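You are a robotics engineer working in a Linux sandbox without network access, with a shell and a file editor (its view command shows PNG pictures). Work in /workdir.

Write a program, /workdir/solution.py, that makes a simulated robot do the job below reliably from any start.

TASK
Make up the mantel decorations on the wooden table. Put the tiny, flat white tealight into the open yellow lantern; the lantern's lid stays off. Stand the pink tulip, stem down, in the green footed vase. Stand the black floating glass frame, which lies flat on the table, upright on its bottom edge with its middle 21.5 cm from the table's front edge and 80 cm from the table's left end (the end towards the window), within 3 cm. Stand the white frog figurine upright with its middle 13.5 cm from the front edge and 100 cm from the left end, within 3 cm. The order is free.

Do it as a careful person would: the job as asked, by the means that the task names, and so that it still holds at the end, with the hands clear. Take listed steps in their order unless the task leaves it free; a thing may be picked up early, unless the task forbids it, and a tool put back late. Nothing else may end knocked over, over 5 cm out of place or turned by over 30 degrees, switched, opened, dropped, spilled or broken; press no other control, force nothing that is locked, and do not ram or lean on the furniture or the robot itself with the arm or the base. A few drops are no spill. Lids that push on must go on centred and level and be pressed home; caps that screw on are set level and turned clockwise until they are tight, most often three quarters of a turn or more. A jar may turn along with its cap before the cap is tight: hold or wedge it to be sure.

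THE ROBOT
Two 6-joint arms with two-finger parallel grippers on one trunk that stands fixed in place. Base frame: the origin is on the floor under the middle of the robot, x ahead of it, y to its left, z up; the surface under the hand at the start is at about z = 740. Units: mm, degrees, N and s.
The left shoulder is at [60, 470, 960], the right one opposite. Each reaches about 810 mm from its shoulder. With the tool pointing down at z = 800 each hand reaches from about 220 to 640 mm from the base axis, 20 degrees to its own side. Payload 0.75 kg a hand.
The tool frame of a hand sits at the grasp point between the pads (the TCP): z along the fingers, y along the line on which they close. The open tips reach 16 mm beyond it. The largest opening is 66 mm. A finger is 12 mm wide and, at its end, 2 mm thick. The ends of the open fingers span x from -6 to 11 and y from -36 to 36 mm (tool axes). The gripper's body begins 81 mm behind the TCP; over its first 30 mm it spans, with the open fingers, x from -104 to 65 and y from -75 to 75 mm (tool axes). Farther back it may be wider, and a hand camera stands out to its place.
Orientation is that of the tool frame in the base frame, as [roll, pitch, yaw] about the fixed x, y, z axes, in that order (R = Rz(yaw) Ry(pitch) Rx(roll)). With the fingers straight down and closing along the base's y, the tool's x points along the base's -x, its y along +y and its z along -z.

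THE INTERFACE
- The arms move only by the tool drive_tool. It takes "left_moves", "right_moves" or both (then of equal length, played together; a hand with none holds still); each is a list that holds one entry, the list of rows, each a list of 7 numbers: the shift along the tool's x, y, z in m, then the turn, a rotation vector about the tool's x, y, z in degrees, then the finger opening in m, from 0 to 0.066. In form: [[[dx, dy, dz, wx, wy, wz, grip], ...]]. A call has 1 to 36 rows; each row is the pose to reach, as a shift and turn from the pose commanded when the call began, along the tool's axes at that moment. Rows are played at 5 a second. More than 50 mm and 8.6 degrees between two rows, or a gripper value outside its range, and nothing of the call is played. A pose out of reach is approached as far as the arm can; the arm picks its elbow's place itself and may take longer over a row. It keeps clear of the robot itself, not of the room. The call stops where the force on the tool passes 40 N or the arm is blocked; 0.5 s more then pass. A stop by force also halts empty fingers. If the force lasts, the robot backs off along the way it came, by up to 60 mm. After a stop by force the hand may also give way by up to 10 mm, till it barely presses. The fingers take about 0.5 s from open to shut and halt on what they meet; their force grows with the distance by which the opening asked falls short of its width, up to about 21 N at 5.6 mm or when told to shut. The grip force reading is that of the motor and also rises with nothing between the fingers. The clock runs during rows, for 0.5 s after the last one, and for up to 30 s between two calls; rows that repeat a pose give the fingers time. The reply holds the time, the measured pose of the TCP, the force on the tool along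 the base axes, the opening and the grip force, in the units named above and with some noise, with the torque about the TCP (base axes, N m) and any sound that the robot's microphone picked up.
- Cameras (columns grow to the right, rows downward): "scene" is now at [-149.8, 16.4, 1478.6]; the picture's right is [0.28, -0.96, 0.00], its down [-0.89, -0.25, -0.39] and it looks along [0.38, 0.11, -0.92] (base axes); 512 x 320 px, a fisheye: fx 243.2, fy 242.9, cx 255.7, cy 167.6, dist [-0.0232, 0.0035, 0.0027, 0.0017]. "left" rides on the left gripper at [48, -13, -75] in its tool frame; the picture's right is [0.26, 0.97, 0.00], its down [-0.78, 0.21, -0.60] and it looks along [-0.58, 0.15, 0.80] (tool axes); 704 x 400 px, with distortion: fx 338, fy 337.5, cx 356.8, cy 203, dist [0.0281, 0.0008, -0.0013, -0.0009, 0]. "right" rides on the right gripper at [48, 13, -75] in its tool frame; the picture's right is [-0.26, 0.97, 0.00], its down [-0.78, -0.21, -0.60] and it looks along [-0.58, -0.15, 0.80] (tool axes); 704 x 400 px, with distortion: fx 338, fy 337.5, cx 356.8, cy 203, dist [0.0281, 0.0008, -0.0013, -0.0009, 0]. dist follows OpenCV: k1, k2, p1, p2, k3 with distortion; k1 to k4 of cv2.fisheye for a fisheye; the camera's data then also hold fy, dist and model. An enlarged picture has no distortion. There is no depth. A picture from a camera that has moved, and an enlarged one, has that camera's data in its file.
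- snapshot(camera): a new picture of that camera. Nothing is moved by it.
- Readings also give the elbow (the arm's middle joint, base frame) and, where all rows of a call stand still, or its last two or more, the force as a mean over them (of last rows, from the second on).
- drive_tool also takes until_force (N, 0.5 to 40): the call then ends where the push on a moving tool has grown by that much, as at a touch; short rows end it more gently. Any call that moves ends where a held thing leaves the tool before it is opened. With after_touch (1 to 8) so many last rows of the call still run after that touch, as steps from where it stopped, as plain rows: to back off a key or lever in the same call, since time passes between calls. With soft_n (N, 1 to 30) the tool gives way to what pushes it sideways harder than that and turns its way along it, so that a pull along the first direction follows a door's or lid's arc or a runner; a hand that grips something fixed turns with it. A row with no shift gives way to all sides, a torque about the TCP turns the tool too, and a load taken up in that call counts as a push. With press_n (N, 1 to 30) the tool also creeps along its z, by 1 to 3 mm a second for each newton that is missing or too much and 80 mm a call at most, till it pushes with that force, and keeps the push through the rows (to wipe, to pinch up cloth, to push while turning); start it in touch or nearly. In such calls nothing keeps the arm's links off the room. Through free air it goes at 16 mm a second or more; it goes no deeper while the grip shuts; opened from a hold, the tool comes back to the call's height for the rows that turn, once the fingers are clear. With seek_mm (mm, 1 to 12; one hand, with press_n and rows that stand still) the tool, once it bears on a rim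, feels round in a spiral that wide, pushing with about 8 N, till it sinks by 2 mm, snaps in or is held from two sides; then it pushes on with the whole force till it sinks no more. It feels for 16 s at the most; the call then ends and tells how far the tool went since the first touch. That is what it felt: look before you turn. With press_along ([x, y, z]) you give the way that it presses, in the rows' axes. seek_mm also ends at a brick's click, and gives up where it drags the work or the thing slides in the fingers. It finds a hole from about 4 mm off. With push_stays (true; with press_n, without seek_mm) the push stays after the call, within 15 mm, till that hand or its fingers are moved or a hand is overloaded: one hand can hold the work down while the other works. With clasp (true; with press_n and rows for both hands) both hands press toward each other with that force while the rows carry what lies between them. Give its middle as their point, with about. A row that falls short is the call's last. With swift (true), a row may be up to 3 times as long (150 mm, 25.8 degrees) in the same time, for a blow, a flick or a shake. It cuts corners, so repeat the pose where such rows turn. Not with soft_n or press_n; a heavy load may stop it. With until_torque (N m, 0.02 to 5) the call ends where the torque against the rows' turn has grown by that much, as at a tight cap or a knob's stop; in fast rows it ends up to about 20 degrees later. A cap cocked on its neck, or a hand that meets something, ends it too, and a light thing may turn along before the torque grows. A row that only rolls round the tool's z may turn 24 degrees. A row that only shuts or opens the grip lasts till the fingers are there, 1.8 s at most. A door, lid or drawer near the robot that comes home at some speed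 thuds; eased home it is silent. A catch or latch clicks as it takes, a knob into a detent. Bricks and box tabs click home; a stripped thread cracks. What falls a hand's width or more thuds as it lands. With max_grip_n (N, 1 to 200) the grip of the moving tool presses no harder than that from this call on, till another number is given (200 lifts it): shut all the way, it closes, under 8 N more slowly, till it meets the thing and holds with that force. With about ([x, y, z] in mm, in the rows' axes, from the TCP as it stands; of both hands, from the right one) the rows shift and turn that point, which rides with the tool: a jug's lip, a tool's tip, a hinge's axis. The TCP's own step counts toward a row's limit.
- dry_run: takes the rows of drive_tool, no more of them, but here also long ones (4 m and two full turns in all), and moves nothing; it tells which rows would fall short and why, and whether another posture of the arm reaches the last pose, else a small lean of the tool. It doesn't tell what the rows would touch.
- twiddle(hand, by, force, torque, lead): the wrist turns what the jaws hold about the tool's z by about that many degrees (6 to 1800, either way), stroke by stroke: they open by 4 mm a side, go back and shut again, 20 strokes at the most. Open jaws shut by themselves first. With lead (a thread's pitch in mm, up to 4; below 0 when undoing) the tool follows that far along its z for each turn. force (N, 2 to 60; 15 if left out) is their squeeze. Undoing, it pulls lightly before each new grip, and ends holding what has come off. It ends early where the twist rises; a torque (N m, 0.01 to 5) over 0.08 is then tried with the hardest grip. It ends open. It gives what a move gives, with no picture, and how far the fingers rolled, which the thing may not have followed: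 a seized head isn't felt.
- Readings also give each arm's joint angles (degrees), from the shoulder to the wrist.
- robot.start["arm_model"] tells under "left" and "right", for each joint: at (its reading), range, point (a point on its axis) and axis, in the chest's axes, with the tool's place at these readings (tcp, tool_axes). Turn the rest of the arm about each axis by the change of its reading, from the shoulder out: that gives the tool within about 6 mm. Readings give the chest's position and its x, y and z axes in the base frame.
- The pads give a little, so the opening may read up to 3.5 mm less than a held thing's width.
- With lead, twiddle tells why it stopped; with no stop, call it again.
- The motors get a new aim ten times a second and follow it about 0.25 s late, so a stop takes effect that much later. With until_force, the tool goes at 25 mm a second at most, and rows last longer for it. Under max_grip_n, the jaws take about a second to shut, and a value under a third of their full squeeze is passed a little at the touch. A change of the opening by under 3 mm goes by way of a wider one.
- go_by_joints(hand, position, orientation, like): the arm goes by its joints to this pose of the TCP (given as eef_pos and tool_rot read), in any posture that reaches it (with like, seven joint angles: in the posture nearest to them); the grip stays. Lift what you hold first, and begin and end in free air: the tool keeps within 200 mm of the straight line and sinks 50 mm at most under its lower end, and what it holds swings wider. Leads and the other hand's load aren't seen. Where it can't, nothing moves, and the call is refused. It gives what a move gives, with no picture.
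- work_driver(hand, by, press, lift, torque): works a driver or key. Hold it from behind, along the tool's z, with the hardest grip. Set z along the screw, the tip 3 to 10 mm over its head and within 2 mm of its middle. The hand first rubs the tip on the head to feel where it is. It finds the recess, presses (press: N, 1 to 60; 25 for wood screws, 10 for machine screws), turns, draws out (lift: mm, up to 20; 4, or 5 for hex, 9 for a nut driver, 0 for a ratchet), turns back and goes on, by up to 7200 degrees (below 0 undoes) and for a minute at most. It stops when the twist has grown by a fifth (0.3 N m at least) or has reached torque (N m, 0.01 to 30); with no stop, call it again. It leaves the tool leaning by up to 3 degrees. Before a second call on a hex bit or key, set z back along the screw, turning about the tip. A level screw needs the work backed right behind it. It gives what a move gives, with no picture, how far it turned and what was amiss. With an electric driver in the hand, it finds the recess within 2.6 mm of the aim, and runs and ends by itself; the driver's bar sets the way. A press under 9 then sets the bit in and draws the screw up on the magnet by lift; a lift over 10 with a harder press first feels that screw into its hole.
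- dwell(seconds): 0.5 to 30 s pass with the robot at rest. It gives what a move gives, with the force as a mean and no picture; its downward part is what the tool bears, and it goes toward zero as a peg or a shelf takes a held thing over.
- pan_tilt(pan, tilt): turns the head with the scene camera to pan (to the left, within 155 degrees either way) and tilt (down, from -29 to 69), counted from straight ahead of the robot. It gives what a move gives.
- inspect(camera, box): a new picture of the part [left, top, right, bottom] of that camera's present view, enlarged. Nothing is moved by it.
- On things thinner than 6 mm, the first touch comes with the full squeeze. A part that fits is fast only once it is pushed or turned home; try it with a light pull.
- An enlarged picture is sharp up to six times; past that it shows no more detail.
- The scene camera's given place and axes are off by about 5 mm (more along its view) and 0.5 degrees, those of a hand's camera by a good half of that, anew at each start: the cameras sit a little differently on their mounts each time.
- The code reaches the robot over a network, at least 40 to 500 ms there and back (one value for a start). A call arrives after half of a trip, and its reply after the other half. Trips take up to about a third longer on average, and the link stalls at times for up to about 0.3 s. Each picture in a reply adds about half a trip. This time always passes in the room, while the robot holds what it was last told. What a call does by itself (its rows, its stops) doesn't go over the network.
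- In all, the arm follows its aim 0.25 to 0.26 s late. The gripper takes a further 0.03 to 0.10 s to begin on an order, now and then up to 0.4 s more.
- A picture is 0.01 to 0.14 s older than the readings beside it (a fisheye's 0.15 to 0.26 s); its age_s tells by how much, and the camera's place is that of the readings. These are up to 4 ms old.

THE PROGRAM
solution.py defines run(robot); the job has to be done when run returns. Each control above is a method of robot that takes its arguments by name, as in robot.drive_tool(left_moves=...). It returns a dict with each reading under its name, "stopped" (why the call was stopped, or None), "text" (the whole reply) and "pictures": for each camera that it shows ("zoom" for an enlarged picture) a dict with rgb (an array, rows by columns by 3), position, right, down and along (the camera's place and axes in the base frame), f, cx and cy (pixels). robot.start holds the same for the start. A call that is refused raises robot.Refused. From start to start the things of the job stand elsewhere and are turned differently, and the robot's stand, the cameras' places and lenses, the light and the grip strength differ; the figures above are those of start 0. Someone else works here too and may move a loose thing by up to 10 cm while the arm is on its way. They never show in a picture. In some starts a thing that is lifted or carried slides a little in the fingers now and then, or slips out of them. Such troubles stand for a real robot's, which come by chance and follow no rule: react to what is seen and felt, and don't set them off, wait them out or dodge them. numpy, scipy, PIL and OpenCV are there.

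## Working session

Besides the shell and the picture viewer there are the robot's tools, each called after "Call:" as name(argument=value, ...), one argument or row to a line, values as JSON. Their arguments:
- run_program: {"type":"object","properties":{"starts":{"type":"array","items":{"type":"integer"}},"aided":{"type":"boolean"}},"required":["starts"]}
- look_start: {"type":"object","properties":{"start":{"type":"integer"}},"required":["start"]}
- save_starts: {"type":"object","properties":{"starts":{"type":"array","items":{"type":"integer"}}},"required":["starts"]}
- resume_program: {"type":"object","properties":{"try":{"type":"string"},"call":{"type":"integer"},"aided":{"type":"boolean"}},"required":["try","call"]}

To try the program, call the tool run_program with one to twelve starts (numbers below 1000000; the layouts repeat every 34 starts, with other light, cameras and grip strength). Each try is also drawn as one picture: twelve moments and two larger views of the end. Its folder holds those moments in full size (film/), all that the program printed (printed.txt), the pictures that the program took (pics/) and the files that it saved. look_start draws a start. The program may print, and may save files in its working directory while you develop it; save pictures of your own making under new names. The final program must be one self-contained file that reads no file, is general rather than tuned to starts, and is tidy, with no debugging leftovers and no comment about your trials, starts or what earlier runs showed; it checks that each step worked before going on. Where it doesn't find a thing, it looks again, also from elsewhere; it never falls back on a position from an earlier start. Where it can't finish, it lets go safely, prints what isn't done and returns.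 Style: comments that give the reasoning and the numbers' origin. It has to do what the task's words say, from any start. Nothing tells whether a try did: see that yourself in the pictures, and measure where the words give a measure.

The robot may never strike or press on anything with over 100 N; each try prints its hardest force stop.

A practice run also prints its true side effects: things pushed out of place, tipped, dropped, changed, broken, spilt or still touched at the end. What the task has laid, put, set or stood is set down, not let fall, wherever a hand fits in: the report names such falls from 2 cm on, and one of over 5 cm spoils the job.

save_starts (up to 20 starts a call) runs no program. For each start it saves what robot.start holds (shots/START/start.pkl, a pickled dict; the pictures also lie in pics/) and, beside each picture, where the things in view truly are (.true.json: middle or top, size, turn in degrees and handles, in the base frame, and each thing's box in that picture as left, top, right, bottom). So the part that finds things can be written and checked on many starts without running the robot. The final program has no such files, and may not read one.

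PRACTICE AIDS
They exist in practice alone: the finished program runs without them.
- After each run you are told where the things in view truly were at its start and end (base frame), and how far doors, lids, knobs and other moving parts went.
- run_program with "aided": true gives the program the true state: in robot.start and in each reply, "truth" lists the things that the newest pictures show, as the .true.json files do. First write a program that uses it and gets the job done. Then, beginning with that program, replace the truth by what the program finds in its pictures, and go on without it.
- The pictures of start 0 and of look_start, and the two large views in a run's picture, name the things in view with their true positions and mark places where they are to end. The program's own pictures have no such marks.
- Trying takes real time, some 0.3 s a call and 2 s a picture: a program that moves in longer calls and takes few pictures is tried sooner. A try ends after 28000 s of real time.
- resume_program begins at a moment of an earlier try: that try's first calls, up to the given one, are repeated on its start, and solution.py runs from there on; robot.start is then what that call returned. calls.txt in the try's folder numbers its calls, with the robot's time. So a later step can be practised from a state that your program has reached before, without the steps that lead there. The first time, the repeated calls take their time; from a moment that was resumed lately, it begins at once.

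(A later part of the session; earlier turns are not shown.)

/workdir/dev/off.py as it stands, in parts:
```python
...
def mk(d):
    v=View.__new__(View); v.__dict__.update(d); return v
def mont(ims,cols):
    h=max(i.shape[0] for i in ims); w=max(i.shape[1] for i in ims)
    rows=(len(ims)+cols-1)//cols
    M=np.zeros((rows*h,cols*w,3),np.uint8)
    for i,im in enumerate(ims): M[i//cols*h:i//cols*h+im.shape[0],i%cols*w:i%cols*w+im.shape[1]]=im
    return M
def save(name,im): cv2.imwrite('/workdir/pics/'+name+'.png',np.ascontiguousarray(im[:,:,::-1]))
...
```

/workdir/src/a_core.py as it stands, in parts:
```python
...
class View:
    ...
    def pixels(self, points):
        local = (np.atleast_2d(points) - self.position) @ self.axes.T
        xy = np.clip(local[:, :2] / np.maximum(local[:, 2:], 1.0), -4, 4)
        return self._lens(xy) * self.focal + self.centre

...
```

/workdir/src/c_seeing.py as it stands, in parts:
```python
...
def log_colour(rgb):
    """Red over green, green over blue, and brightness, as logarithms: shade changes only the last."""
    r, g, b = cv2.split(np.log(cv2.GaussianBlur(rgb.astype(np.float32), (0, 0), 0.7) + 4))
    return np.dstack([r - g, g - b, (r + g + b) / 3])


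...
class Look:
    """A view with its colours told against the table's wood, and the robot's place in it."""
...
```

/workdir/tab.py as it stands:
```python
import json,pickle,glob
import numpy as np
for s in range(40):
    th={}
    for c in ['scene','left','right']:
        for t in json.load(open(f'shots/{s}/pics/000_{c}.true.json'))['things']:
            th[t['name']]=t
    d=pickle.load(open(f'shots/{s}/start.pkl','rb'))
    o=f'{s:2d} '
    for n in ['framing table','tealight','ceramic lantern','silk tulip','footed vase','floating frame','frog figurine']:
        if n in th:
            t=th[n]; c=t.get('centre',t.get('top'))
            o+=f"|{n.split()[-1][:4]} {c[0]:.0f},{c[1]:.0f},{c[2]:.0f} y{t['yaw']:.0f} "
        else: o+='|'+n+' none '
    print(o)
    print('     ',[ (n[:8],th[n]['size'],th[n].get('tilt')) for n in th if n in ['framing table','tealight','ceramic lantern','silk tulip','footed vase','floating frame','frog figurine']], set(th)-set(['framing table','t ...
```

View /workdir/start0/pics/000_scene.png

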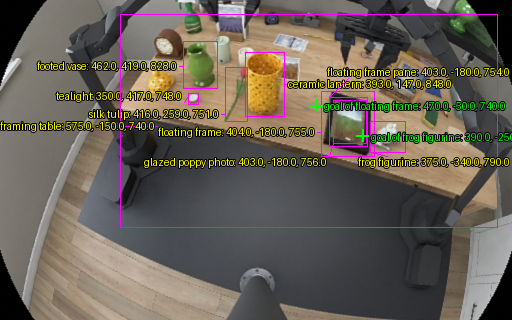

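```bash
cd /workdir && python tab.py | grep -v '^    ' | head -36; cat dev/t4.py dev/t5.py; ls runs/011_start0 runs/011_start0/pics | head -60; cat shots/3/pics/000_scene.true.json | head -c 3000
```

```text
 0 |tabl 575,-150,740 y-90 |teal 350,417,748 y-89 |lant 393,147,848 y119 |tuli 416,259,751 y-90 |vase 462,419,828 y161 |fram 404,-180,755 y90 |figu 375,-340,790 y-90 
 1 |tabl 525,-100,740 y-90 |teal 290,350,748 y-90 |lant 362,181,848 y-68 |tuli 366,309,751 y-90 |vase 302,456,828 y-40 |fram 354,-130,755 y90 |figu 352,-452,790 y-90 
 2 |tabl 625,-100,740 y-90 |teal 325,435,748 y146 |lant 495,211,848 y-176 |tuli 466,309,751 y-90 |vase 434,499,828 y23 |fram 454,-130,755 y90 |figu 388,-441,790 y-90 
 3 |tabl 525,-150,740 y-90 |teal 290,366,748 y-146 |lant 403,138,848 y15 |tuli 366,259,751 y-90 |vase 410,371,828 y-155 |fram 354,-180,755 y90 |figu 443,-425,790 y-90 
 4 |tabl 625,-100,740 y-90 |teal 403,246,748 y30 |lant 520,200,848 y-90 |tuli 466,309,751 y-90 |vase 403,457,828 y-51 |fram 454,-130,755 y90 |figu 474,-459,790 y-90 
 5 |tabl 525,-100,740 y-90 |teal 265,432,748 y107 |lant 317,167,848 y164 |tuli 366,309,751 y-90 |vase 391,494,828 y-35 |fram 580,-350,854 y78 |figu 419,-322,790 y-90 
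 6 |tabl 625,-150,740 y-90 |teal 327,374,748 y161 |lant 440,150,848 y22 |tuli 466,259,751 y-90 |vase 508,398,828 y1 |fram 454,-180,755 y90 |figu 444,-349,790 y-90 
 7 |tabl 625,-150,740 y-90 |teal 349,359,748 y-6 |lant 447,154,848 y4 |tuli 466,259,751 y-90 |vase 522,428,828 y-106 |fram 454,-180,755 y90 |figu 432,-444,790 y-90 
 8 |tabl 625,-150,740 y-90 |teal 328,434,748 y-146 |lant 516,140,848 y72 |tuli 466,259,751 y-90 |vase 484,415,828 y98 |fram 454,-180,755 y90 |figu 475,-368,790 y-90 
 9 |tabl 625,-100,740 y-90 |teal 405,488,748 y-58 |lant 389,174,848 y93 |tuli 466,309,751 y-90 |vase 522,496,828 y-116 |fram 454,-130,755 y90 |figu 376,-432,790 y-90 
10 |tabl 525,-50,740 y-90 |teal 281,513,748 y-55 |lant 388,245,848 y130 |tuli 366,359,751 y-90 |vase 417,463,828 y-175 |fram 354,-80,755 y90 |figu 286,-291,790 y-90 
11 |tabl 575,-50,740 y-90 |teal 426,456,748 y-155 |lant 433,243,848 y79 |tuli 416,359,751 y-90 |vase 320,554,828 y-102 |fram 404,-80,755 y90 |figu 299,-369,790 y-90 
12 |tabl 575,-50,740 y-90 |teal 375,281,748 y-158 |lant 479,219,848 y-88 |tuli 416,359,751 y-90 |vase 373,510,828 y14 |fram 404,-80,755 y90 |figu 439,-291,790 y-90 
13 |tabl 575,-150,740 y-90 |teal 285,371,748 y40 |lant 470,127,848 y89 |tuli 416,259,751 y-90 |vase 421,423,828 y-13 |fram 404,-180,755 y90 |figu 317,-496,790 y-90 
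14 |tabl 575,-150,740 y-90 |teal 286,186,748 y56 |lant 451,139,848 y69 |tuli 416,259,751 y-90 |vase 305,417,828 y95 |fram 404,-180,755 y90 |figu 413,-470,790 y-90 
15 |tabl 625,-150,740 y-90 |teal 338,351,748 y172 |lant 455,124,848 y-105 |tuli 466,259,751 y-90 |vase 511,446,828 y-110 |fram 454,-180,755 y90 |figu 519,-491,790 y-90 
16 |tabl 575,-150,740 y-90 |teal 277,188,748 y-55 |lant 433,152,848 y71 |tuli 416,259,751 y-90 |vase 421,394,828 y-133 |fram 404,-180,755 y90 |figu 393,-340,790 y-90 
17 |tabl 575,-150,740 y-90 |teal 343,443,748 y-21 |lant 373,164,848 y-5 |tuli 416,259,751 y-90 |vase 468,439,828 y-33 |fram 404,-180,755 y90 |figu 370,-446,790 y-90 
18 |tabl 525,-100,740 y-90 |teal 285,383,748 y-68 |lant 429,178,848 y-90 |tuli 366,309,751 y-90 |vase 356,497,828 y-141 |fram 354,-130,755 y90 |figu 262,-445,790 y-90 
19 |tabl 525,-150,740 y-90 |teal 244,363,748 y176 |lant 307,107,848 y-2 |tuli 366,259,751 y-90 |vase 383,413,828 y-66 |fram 354,-180,755 y90 |figu 414,-424,790 y-90 
20 |tabl 525,-100,740 y-90 |teal 263,467,748 y125 |lant 317,171,848 y104 |tuli 366,309,751 y-90 |vase 394,467,828 y137 |fram 354,-130,755 y90 |figu 306,-419,790 y-90 
21 |tabl 625,-150,740 y-90 |teal 386,323,748 y172 |lant 443,137,848 y172 |tuli 466,259,751 y-90 |vase 518,370,828 y-105 |fram 454,-180,755 y90 |figu 395,-436,790 y-90 
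22 |tabl 575,-100,740 y-90 |teal 340,350,748 y-90 |lant 409,186,848 y-38 |tuli 416,309,751 y-90 |vase 380,479,828 y-45 |fram 404,-130,755 y90 |figu 402,-329,790 y-90 
23 |tabl 625,-100,740 y-90 |teal 398,246,748 y-89 |lant 511,180,848 y3 |tuli 466,309,751 y-90 |vase 430,468,828 y1 |fram 454,-130,755 y90 |figu 424,-391,790 y-90 
24 |tabl 525,-50,740 y-90 |teal 279,490,748 y-73 |lant 314,237,848 y-126 |tuli 366,359,751 y-90 |vase 426,543,828 y3 |fram 354,-80,755 y90 |figu 387,-319,790 y-90 
25 |tabl 575,-150,740 y-90 |teal 298,336,748 y-110 |lant 345,150,848 y-68 |tuli 416,259,751 y-90 |vase 368,446,828 y-75 |fram 404,-180,755 y90 |figu 289,-343,790 y-90 
26 |tabl 625,-250,740 y-90 |teal 369,58,748 y-173 |lant 509,39,848 y-108 |tuli 466,159,751 y-90 |vase 524,311,828 y98 |fram 454,-280,755 y90 |figu 408,-439,790 y-90 
27 |tabl 625,-100,740 y-90 |teal 321,231,748 y75 |lant 428,167,848 y-90 |tuli 466,309,751 y-90 |vase 439,471,828 y165 |fram 454,-130,755 y90 |figu 485,-313,790 y-90 
28 |tabl 575,-100,740 y-90 |teal 298,402,748 y88 |lant 411,183,848 y116 |tuli 416,309,751 y-90 |vase 419,464,828 y82 |fram 404,-130,755 y90 |figu 515,-293,790 y-90 
29 |tabl 625,-150,740 y-90 |teal 415,317,748 y-172 |lant 467,122,848 y98 |tuli 466,259,751 y-90 |vase 359,423,828 y-175 |fram 454,-180,755 y90 |figu 370,-401,790 y-90 
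30 |tabl 525,-150,740 y-90 |teal 301,192,748 y20 |lant 420,150,848 y-90 |tuli 366,259,751 y-90 |vase 396,433,828 y-34 |fram 354,-180,755 y90 |figu 321,-509,790 y-90 
31 |tabl 575,-100,740 y-90 |teal 415,365,748 y-93 |lant 369,191,848 y7 |tuli 416,309,751 y-90 |vase 410,460,828 y-92 |fram 404,-130,755 y90 |figu 311,-293,790 y-90 
32 |tabl 525,-150,740 y-90 |teal 317,193,748 y-45 |lant 420,150,848 y-90 |tuli 366,259,751 y-90 |vase 314,390,828 y177 |fram 354,-180,755 y90 |figu 390,-491,790 y-90 
33 |tabl 575,-100,740 y-90 |teal 310,229,748 y150 |lant 423,181,848 y162 |tuli 416,309,751 y-90 |vase 328,459,828 y-72 |fram 404,-130,755 y90 |figu 370,-399,790 y-90 
34 |tabl 575,-150,740 y-90 |teal 350,417,748 y-89 |lant 393,147,848 y119 |tuli 416,259,751 y-90 |vase 462,419,828 y161 |fram 404,-180,755 y90 |figu 375,-340,790 y-90 
35 |tabl 525,-100,740 y-90 |teal 290,350,748 y-90 |lant 362,181,848 y-68 |tuli 366,309,751 y-90 |vase 302,456,828 y-40 |fram 354,-130,755 y90 |figu 352,-452,790 y-90 
def run(robot):
    arms,eyes=setup(robot)
    T=show(robot)
    out={'err':eyes.error,'arms':{s:(a.zero,a.mount) for s,a in arms.items()},'views':[]}
    def rec(tag,v,a): out['views'].append((tag,vd(v),a.tcp,a.axes,a.width))
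    def st(tag,a,*n):
        print(tag,'tcp',a.tcp,'w',a.width,'F',a.force,'drift',a.drift); return show(robot,*n)
    try:
        a=arms['left']; c=np.array(T['tealight']['centre']); R=rz=rot_z(180)@DOWN
        R=rot_z(-172)@DOWN
        goto(a,(c[0]-10,c[1],1000),R); rec('tea_hi',eyes.hand(a),a)
        a.set_grip(56)
        a.move((c[0]-20,c[1],830),R,within=2); rec('tea_pre',eyes.hand(a),a)
        R=rot_z(-172)@rot_y(10)@DOWN
        a.move((c[0]-5,c[1],790),R,within=1); a.move((c[0],c[1],759),R,speed=50,within=1); rec('tea_at',eyes.hand(a),a)
        st('at',a,'teal'); a.set_grip(0); st('shut',a,'teal'); rec('tea_shut',eyes.hand(a),a)
        a.move((c[0]-20,c[1],830),R); a.move((c[0]-20,c[1],1010),R); st('lift',a,'teal'); rec('tea_lift',eyes.hand(a),a)
        L=np.array(T['ceramic lantern']['centre']); R=rot_z(-200)@rot_y(10)@DOWN
        a.move((L[0],L[1],1000),R,within=1); rec('lan_pre',eyes.hand(a),a)
        a.move((L[0],L[1],940),R,speed=50,within=1); st('in',a,'teal','lant'); rec('lan_in',eyes.hand(a),a)
        a.set_grip(a.width+5); a.rest(1); st('drop',a,'teal','lant')
        a.move((L[0],L[1],1010),R); a.set_grip(66); rec('lan_post',eyes.hand(a),a)
        a.follow(joint_line(a.q,PARK))
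        # frog views
        a=arms['right']; c=np.array(T['frog figurine']['centre'])
        for hd in (0,60,120,180,240,300):
            for ln,dist in ((5,0),(45,0)):
                R=rot_z(hd)@rot_y(36-ln)@DOWN
                p=c+rot_z(hd)@rot_y(-ln)@np.array([0,0,270.])-R@np.array([48,13,-75.])-rot_z(hd)@np.array([70,0,0])*(ln>0)
                q=inverse('right',p,R,a.q)
                if q is None or p[0]>470 or p[2]<890: print('skip',hd,ln,p); continue
                a.follow(joint_line(a.q,inverse('right',np.array([330,-340,1020.]),DOWN,a.q))); a.follow(joint_line(a.q,q)); rec('frog',eyes.hand(a),a)
        # frame
        c=np.array(T['floating frame']['centre']); R0=rot_z(90)@DOWN
        goto(a,(c[0]+60,c[1],1000),R0)
        g=np.array([c[0]+114-8.5,c[1],757+16+2.]); a.set_grip(40)
        a.move(g+[0,0,60],R0,within=1); rec('fr_pre',eyes.hand(a),a)
        a.move(g,R0,speed=50,within=1); rec('fr_at',eyes.hand(a),a); st('at',a,'ing frame')
        a.set_grip(0); st('shut',a,'ing frame'); rec('fr_shut',eyes.hand(a),a)
        piv=np.array([c[0]-114,c[1],740.])
        for ang in range(10,91,10):
            D=rot_y(-ang); lift=max(0,(D@[0,0,31.])[2]*0)
            sh=np.array([ang*1.5,0,0]); low=min((D@[0,0,31.])[2],0)
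            a.move(piv+sh+D@(g-piv)-[0,0,low],D@R0,speed=60); st('ang %d'%ang,a,'ing frame')
            if ang in(30,60,90): rec('fr_%d'%ang,eyes.hand(a),a); rec('fr_z%d'%ang,eyes.zoom([piv+sh,a.tcp],60),a)
        a.set_grip(a.width+5,rows=2); st('loose',a,'ing frame'); a.set_grip(40); st('open',a,'ing frame')
        a.move(a.tcp-a.axes[:,2]*60,speed=50); st('back',a,'ing frame')
    finally:
        pickle.dump(out,open('out.pkl','wb'))
def run(robot):
    t0=time.time()
    arms,eyes=setup(robot); print('real',time.time()-t0)
    T=show(robot)
    out={'err':eyes.error,'arms':{s:(a.zero,a.mount) for s,a in arms.items()},'views':[],'whole':vd(eyes.whole)}
    def rec(tag,v,a): out['views'].append((tag,vd(v),a.tcp,a.axes,a.width))
    def st(tag,a,*n):
        print(tag,'tcp',a.tcp,'w',a.width,'F',a.force); return show(robot,*n)
    try:
        a=arms['left']; c=np.array(T['silk tulip']['centre'])
        rec('shelf',eyes.zoom([[750,300,1100],[750,-300,1100]]),a)
        for p,R in [((370,290,1010),rot_y(25)@DOWN),((430,330,1000),rot_z(-90)@rot_y(15)@DOWN),((300,300,960),rot_x(-15)@DOWN)]:
            goto(a,(350,330,1050),DOWN); goto(a,p,R); rec('tul',eyes.hand(a),a)
        goto(a,(350,330,1050),DOWN); goto(a,(450,300,1080),rot_y(-50)@DOWN); rec('shelf_h',eyes.hand(a),a)
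        g=np.array([c[0]-131+203,c[1],740+16+4.]); goto(a,(g[0],g[1],1010),DOWN); a.set_grip(36)
        a.move(g+[0,0,130],DOWN,within=2); rec('tul',eyes.hand(a),a)
        a.move(g+[0,0,60],DOWN,within=1); rec('tul',eyes.hand(a),a)
        a.move(g,DOWN,speed=50,within=1); rec('at',eyes.hand(a),a); st('at',a,'tulip')
        a.set_grip(0); st('shut',a,'tulip'); rec('shut',eyes.hand(a),a)
        a.move(g+[0,0,40],DOWN,speed=60); st('lift',a,'tulip'); a.move(g+[-30,0,280],DOWN); st('lift',a,'tulip')
        V=np.array(T['footed vase']['centre']); R=rot_z(-10)@rot_y(-90)@DOWN
        goto(a,V*[1,1,0]+[0,0,1150]-R[:,2]*9,R); a.move(V*[1,1,0]+[0,0,1150]-R[:,2]*9,R,within=1); st('hover',a,'tulip'); print(a.q)
        rec('hover',eyes.hand(a),a); rec('hover_z',eyes.zoom([a.tcp+[0,0,70],a.tcp-[0,0,230]]),a)
        for z in (1100,1000,975,965,955):
            a.move(V*[1,1,0]+[0,0,z]-R[:,2]*9,R,speed=60,learn=z>990); st('z%d'%z,a,'tulip','vase')
        rec('in_z',eyes.zoom([a.tcp+[0,0,70],a.tcp-[0,0,230]]),a)
        a.set_grip(12); st('loose',a,'tulip');  a.set_grip(66,rows=2); st('open',a,'tulip'); rec('open',eyes.hand(a),a)
        a.move(a.tcp-R[:,2]*80+[0,0,20],R,speed=50); st('back',a,'tulip','vase'); rec('back',eyes.hand(a),a); a.move(a.tcp+[0,0,150],R)
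        a.follow(joint_line(a.q,PARK)); rec('end_z',eyes.zoom([V+[0,0,200],V-[0,0,90]]),a)
        a=arms['right']; c=np.array(T['frog figurine']['centre']); R=rot_z(90)@DOWN; g=np.array([c[0]+6,c[1]+15,740+76.])
        goto(a,g+[0,0,150],R); a.move(g+[0,0,70],R,within=1); rec('frog_pre',eyes.hand(a),a); a.move(g,R,speed=50,within=1); rec('frog_at',eyes.hand(a),a); st('at',a,'frog')
        a.set_grip(0); st('shut',a,'frog'); a.move(g+[0,0,12],R,speed=40,within=1); st('lift',a,'frog'); rec('frog_up',eyes.hand(a),a); rec('frog_z',eyes.zoom(g-[0,0,30]),a)
        g=g+[30,-120,0]; a.move(g+[0,0,12],R,speed=100,within=1); st('over',a,'frog'); a.move(g-[0,0,1],R,speed=30,learn=False); st('down',a,'frog')
        a.set_grip(66,rows=2); st('open',a,'frog'); a.move(g+[0,0,100],R,speed=80); st('up',a,'frog')
    finally:
        pickle.dump(out,open('out.pkl','wb')); print('real',time.time()-t0)
runs/011_start0:
calls.txt
film
film.png
out.pkl
pics
printed.txt
solution.py

runs/011_start0/pics:
000_left.json
000_left.png
000_right.json
000_right.png
000_scene.json
000_scene.png
007_scene.json
007_scene.png
008_zoom.json
008_zoom.png
009_zoom.json
009_zoom.png
010_zoom.json
010_zoom.png
011_zoom.json
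011_zoom.png
012_zoom.json
012_zoom.png
013_zoom.json
013_zoom.png
014_zoom.json
014_zoom.png
015_zoom.json
015_zoom.png
016_zoom.json
016_zoom.png
017_zoom.json
017_zoom.png
020_left.json
020_left.png
023_left.json
023_left.png
026_left.json
026_left.png
029_left.json
029_left.png
032_left.json
032_left.png
035_left.json
035_left.png
039_left.json
039_left.png
044_right.json
044_right.png
047_right.json
047_right.png
050_right.json
050_right.png
053_right.json
053_right.png
{"time_s": 0.0, "things": [{"name": "tealight", "centre": [290.0, 366.0, 748.0], "size": [38.0, 38.0, 17.0], "yaw": -146.0, "tilt": 0, "foot_top_z": [740.0, 757.0], "box": [161, 143, 172, 154]}, {"name": "ceramic lantern", "centre": [403.0, 138.0, 848.0], "size": [112.0, 111.0, 215.0], "yaw": 15.0, "tilt": 0, "foot_top_z": [740.0, 955.0], "box": [204, 73, 246, 138]}, {"name": "silk tulip", "centre": [366.0, 259.0, 751.0], "size": [45.0, 32.0, 262.0], "yaw": -90.0, "tilt": 87, "foot_top_z": [727.0, 775.0], "box": [190, 101, 206, 164]}, {"name": "footed vase", "centre": [410.0, 371.0, 828.0], "size": [107.0, 105.0, 176.0], "yaw": -155.0, "tilt": 0, "foot_top_z": [740.0, 916.0], "box": [148, 85, 186, 134]}, {"name": "floating frame", "centre": [354.0, -180.0, 755.0], "size": [167.0, 31.0, 228.0], "yaw": 90.0, "tilt": 90, "foot_top_z": [740.0, 771.0], "box": [292, 111, 341, 169]}, {"name": "framing table", "top": [525.0, -150.0, 740.0], "size": [1740.0, 610.0], "yaw": -90.0, "box": [88, 49, 480, 206]}, {"name": "frog figurine", "centre": [443.0, -425.0, 790.0], "size": [124.0, 69.0, 99.0], "yaw": -90.0, "tilt": 0, "foot_top_z": [740.0, 839.0], "box": [356, 106, 388, 135]}, {"name": "glazed poppy photo", "centre": [353.0, -180.0, 756.0], "size": [142.0, 2.0, 203.0], "yaw": 90.0, "tilt": 90, "foot_top_z":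 [755.0, 757.0], "box": [299, 118, 334, 159]}, {"name": "floating frame pane", "centre": [353.0, -180.0, 754.0], "size": [142.0, 2.0, 203.0], "yaw": 90.0, "tilt": 90, "foot_top_z": [753.0, 755.0], "box": [297, 116, 334, 160]}, {"name": "top rail", "centre": [457.0, -180.0, 755.0], "size": [166.0, 31.0, 21.0], "yaw": 90.0, "tilt": 90, "foot_top_z": [740.0, 771.0], "box": [293, 110, 333, 121]}]}
```

Call:
look_start(
  start=3,
)

```text
time: 0.0
left_eef_pos: [262.5, 124.6, 1141.3]
left_tool_rot: [179.4, -0.4, 179.9]
left_wrist_force: [-0.3, -0.3, -0.4]
left_ft_torque: [-0.03, -0.02, 0.0]
left_width: 65.7
left_grasp_force: 0.1
left_joint angles: [59.6, 11.9, 0.0, 58.7, 0.1, 110.2, 59.5]
left_elbow: [120.4, 363.7, 1242.8]
right_eef_pos: [273.5, -97.7, 1141.6]
right_tool_rot: [-179.4, -0.3, -179.8]
right_wrist_force: [0.1, -0.1, -0.2]
right_ft_torque: [-0.02, 0.02, 0.01]
right_width: 66.1
right_grasp_force: 0.1
right_joint angles: [60.2, 19.4, 0.0, 47.5, -0.1, 113.8, 59.9]
right_elbow: [137.1, -336.6, 1223.6]
chest position: [-0.1, -0.0, 960.1]
chest axes: [[1.0, -0.0002, 0.0], [0.0002, 1.0, 0.0], [0.0, 0.0, 1.0]]
head pan, tilt: [3.6, 63.9]
pictures: runs/012_start3/pics/000_scene.png, runs/012_start3/pics/000_right.png, runs/012_start3/pics/000_left.png
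```

View /workdir/runs/012_start3/pics/000_left.png

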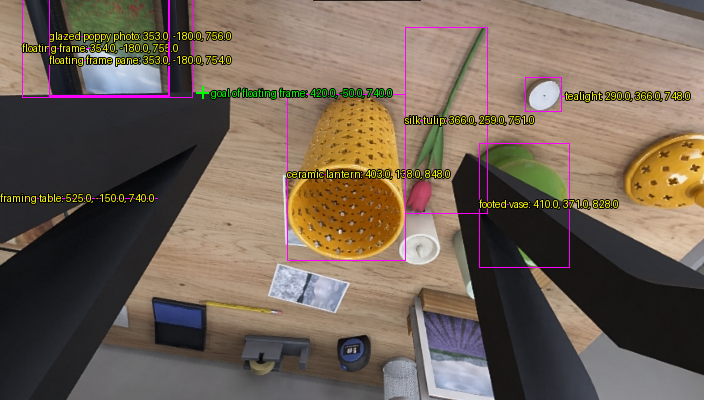

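View /workdir/runs/011_start0/film.png

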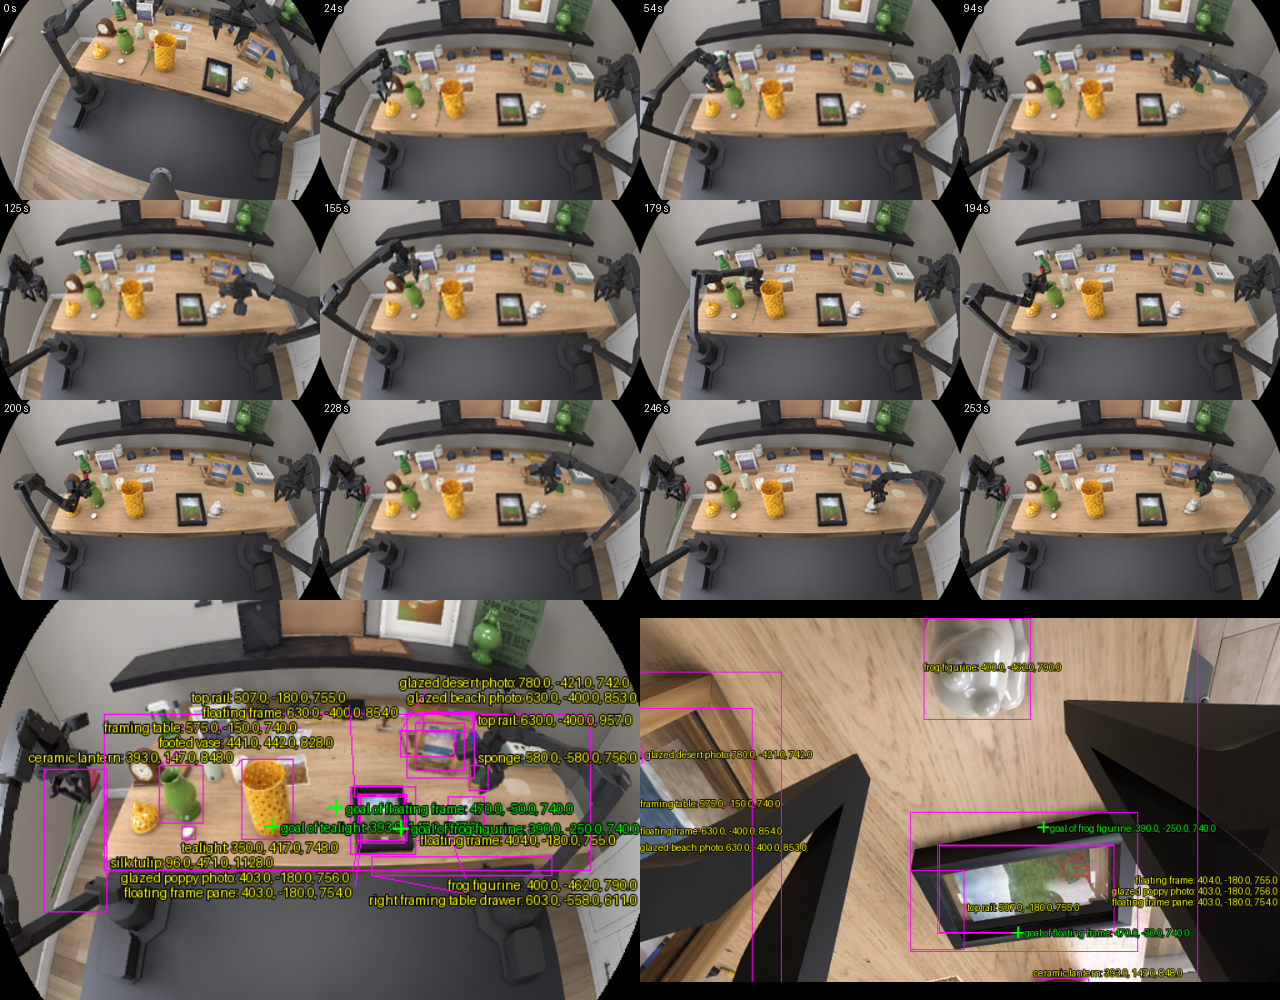

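```bash
cd /workdir && cat runs/011_start0/printed.txt; ls pics
```

```text
rms 0.3074658339592604 head [-3.4  0.4 -4.6  0.4  0.5  0.1] [(array([ 1. ,  0.4, -0.6, -3. ,  1.6, -2. ]), array([ 1.4,  1.3, -4.3,  0.1,  0. ,  0. ]), array([-0.1,  0.1, -0.2,  0. ,  0. , -0. ])), (array([ 0.8,  0. , -0.2, -1.4,  0.1, -3.9]), array([-3.2,  0.7,  0.6,  0.1, -0.2, -0.1]), array([-0.2,  0. , -0.2,  0.1,  0.1, -0.2]))]
real 181.333393573761
at tcp [489.7 258.  763.9] w 36.6 F [ 0.4 -2.  19. ]
   T silk tulip [417.0, 259.0, 747.0] yaw -90.0 tilt 86 [722.0, 771.0]
shut tcp [489.  262.1 758. ] w 2.2 F [-0.4  2.  17.6]
   T silk tulip [416.0, 262.0, 755.0] yaw -92.0 tilt 89 [731.0, 780.0]
lift tcp [483.6 261.  786.1] w 1.3 F [-2.   2.5 -8.9]
   T silk tulip [412.0, 262.0, 787.0] yaw -93.0 tilt 92 [761.0, 813.0]
lift tcp [ 458.1  258.8 1036.2] w 1.3 F [ -1.2   0.9 -10.1]
   T silk tulip [386.0, 262.0, 1035.0] yaw -94.0 tilt 91 [1010.0, 1060.0]
hover tcp [ 453.2  419.7 1149.6] w 0.7 F [ 9.9 -2.  -4.1]
   T silk tulip [456.0, 423.0, 1074.0] yaw -119.0 tilt 6 [941.0, 1207.0]
[  4.2 -27.2 137.5 -17.5 -21.   16.3]
z1100 tcp [ 452.5  421.3 1101.2] w 0.7 F [1.  2.2 7.8]
   T silk tulip [456.0, 425.0, 1026.0] yaw -118.0 tilt 6 [893.0, 1160.0]
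   T footed vase [462.0, 419.0, 828.0] yaw 161.0 tilt 0 [740.0, 916.0]
z1000 tcp [ 453.4  422.2 1000.5] w 0.6 F [ 3.8 -0.7  9.9]
   T silk tulip [457.0, 426.0, 926.0] yaw -117.0 tilt 5 [793.0, 1059.0]
   T footed vase [462.0, 419.0, 828.0] yaw 161.0 tilt 0 [740.0, 916.0]
z975 tcp [453.1 419.7 975.4] w 0.6 F [3.2 0.  9.2]
   T silk tulip [456.0, 425.0, 901.0] yaw -117.0 tilt 6 [768.0, 1035.0]
   T footed vase [462.0, 419.0, 828.0] yaw 161.0 tilt 0 [740.0, 916.0]
z965 tcp [452.9 420.1 972.1] w 0.6 F [ 0.9 -2.4 14.7]
   T silk tulip [456.0, 425.0, 898.0] yaw -116.0 tilt 6 [765.0, 1031.0]
   T footed vase [462.0, 419.0, 828.0] yaw 160.0 tilt 0 [740.0, 916.0]
z955 tcp [453.2 418.6 970.7] w 1.2 F [-9.8 -1.5 24.7]
   T silk tulip [456.0, 424.0, 898.0] yaw -114.0 tilt 6 [764.0, 1031.0]
   T footed vase [462.0, 419.0, 828.0] yaw 161.0 tilt 0 [740.0, 916.0]
loose tcp [453.3 418.7 958.5] w 9.9 F [-1.9 -1.2  8.1]
   T silk tulip [454.0, 425.0, 886.0] yaw -110.0 tilt 6 [753.0, 1020.0]
open tcp [454.4 419.3 962.3] w 10.8 F [ 0.6 -0.3 12.6]
   T silk tulip [456.0, 425.0, 890.0] yaw -109.0 tilt 7 [756.0, 1023.0]
back tcp [375.6 433.8 983.8] w 14.8 F [14.2  1.1 -8.4]
   T silk tulip [387.0, 437.0, 911.0] yaw -105.0 tilt 8 [777.0, 1044.0]
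   T footed vase [421.0, 437.0, 835.0] yaw -170.0 tilt 13 [737.0, 933.0]
at tcp [ 381.3 -325.2  815.6] w 66.0 F [-5.6 -2.9  5.5]
   T frog figurine [375.0, -340.0, 790.0] yaw -90.0 tilt 0 [740.0, 839.0]
shut tcp [ 382.2 -324.7  816. ] w 39.7 F [-4.8 -2.6  5.5]
   T frog figurine [372.0, -340.0, 790.0] yaw -90.0 tilt 0 [740.0, 839.0]
lift tcp [ 381.1 -324.5  828.8] w 39.7 F [ 6.1  3.2 -1.9]
   T frog figurine [372.0, -340.0, 802.0] yaw -90.0 tilt 0 [753.0, 852.0]
over tcp [ 410.7 -445.2  827.8] w 39.7 F [ 8.   1.2 -0.1]
   T frog figurine [401.0, -461.0, 801.0] yaw -90.0 tilt 1 [751.0, 851.0]
down tcp [ 410.6 -446.   816.1] w 39.6 F [ 2.6 -0.9 10.9]
   T frog figurine [400.0, -461.0, 790.0] yaw -90.0 tilt 1 [740.0, 840.0]
open tcp [ 410.4 -445.4  814.2] w 65.8 F [-0.7 -0.3  4.6]
   T frog figurine [400.0, -462.0, 790.0] yaw -90.0 tilt 0 [740.0, 839.0]
up tcp [ 410.8 -444.9  915.8] w 65.8 F [-0.5 -0.2 -9.5]
   T frog figurine [400.0, -462.0, 790.0] yaw -90.0 tilt 0 [740.0, 839.0]
real 378.9376208782196
a.png
b.png
m0.png
m1.png
m2.png
```

```bash
cd /workdir && cat > /tmp/v.py <<'EOF'
exec(open('/workdir/dev/off.py').read())
o=pickle.load(open('runs/010_start0/out.pkl','rb'))
print([v[0] for v in o['views']])
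V={v[0]:mk(v[1]) for v in o['views']}
save('a',mont([V[k].rgb for k in ('tea_pre','tea_at','lan_pre','lan_post')],2))
v=V['lan_post']; c=log_colour(v.rgb)
uv=v.pixels([393,147,757]).astype(int)[0]; print(uv, v.position)
np.set_printoptions(precision=2)
for ch in range(3): print(c[uv[1]-40:uv[1]+41:8,uv[0]-40:uv[0]+41:8,ch])
print(Look(v,None,[]).wood)
EOF
python /tmp/v.py
```

```text
['tea_hi', 'tea_pre', 'tea_at', 'tea_shut', 'tea_lift', 'lan_pre', 'lan_in', 'lan_post', 'frog', 'frog', 'frog', 'frog', 'frog', 'frog', 'frog', 'frog', 'frog', 'frog', 'fr_pre', 'fr_at', 'fr_shut', 'fr_30', 'fr_z30', 'fr_60', 'fr_z60', 'fr_90', 'fr_z90']
[341  70] [ 428.   145.3 1098. ]
[[0.46 0.37 0.06 0.03 0.06 0.2  0.04 0.04 0.13 0.25 0.47]
 [0.33 0.46 0.4  0.05 0.05 0.09 0.05 0.05 0.04 0.34 0.34]
 [0.47 0.46 0.46 0.43 0.41 0.31 0.13 0.05 0.06 0.12 0.45]
 [0.47 0.45 0.35 0.13 0.39 0.33 0.41 0.39 0.3  0.37 0.47]
 [0.45 0.44 0.32 0.19 0.07 0.06 0.06 0.16 0.45 0.43 0.45]
 [0.46 0.14 0.2  0.07 0.07 0.07 0.07 0.08 0.45 0.44 0.45]
 [0.45 0.37 0.21 0.07 0.08 0.08 0.07 0.07 0.48 0.49 0.46]
 [0.45 0.46 0.44 0.08 0.08 0.07 0.08 0.08 0.37 0.49 0.49]
 [0.43 0.42 0.47 0.42 0.08 0.08 0.09 0.24 0.47 0.49 0.5 ]
 [0.37 0.45 0.47 0.48 0.47 0.37 0.34 0.4  0.47 0.48 0.44]
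 [0.54 0.39 0.5  0.47 0.51 0.48 0.47 0.46 0.5  0.46 0.54]]
[[1.72 0.64 0.03 0.02 0.03 0.15 0.01 0.01 0.08 0.32 1.72]
 [0.52 1.61 0.84 0.03 0.03 0.06 0.01 0.02 0.02 0.42 0.57]
 [1.66 1.51 1.41 1.4  1.27 0.53 0.1  0.03 0.03 0.08 1.4 ]
 [1.62 1.46 0.65 0.13 1.3  0.81 1.52 0.82 0.42 0.57 1.54]
 [1.47 1.43 0.52 0.24 0.04 0.04 0.04 0.16 1.45 1.21 1.4 ]
 [1.64 0.12 0.2  0.05 0.04 0.04 0.05 0.04 1.4  1.54 1.43]
 [1.63 0.65 0.23 0.06 0.05 0.07 0.04 0.05 1.75 1.68 1.56]
 [1.6  1.65 1.76 0.06 0.05 0.05 0.05 0.06 0.57 1.93 1.88]
 [1.47 1.53 1.94 1.65 0.05 0.04 0.06 0.24 1.33 1.89 1.89]
 [0.75 1.69 1.92 1.99 1.81 0.64 0.42 0.74 1.45 1.75 1.09]
 [1.66 0.78 1.88 1.79 1.97 1.19 0.99 1.36 1.77 1.26 1.55]]
[[3.67 4.22 5.27 5.43 5.32 4.75 5.43 5.42 5.05 4.35 3.92]
 [4.32 3.83 4.15 5.39 5.41 5.19 5.43 5.44 5.43 4.46 4.15]
 [3.82 3.92 3.94 4.   4.02 4.48 5.08 5.41 5.41 5.14 3.86]
 [3.87 3.93 4.26 5.01 3.91 4.1  3.85 4.24 4.66 4.44 3.88]
 [3.95 3.99 4.43 4.58 5.17 5.16 5.15 4.62 3.93 4.14 4.01]
 [3.9  5.03 4.75 5.08 5.15 5.2  5.14 5.03 3.9  3.98 3.99]
 [3.91 4.41 4.58 5.07 5.12 5.02 5.13 5.09 3.7  3.97 3.93]
 [3.88 3.92 3.91 5.08 5.13 5.16 5.09 5.02 4.33 3.85 3.86]
 [3.89 4.05 3.91 3.76 5.1  5.09 5.   4.5  4.02 3.83 3.75]
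 [4.08 3.82 3.85 3.81 3.83 4.21 4.42 4.32 4.02 3.8  3.77]
 [3.53 4.06 3.7  3.76 3.67 4.08 4.06 3.99 3.74 3.82 3.5 ]]
[0.16 0.18 4.94]
```

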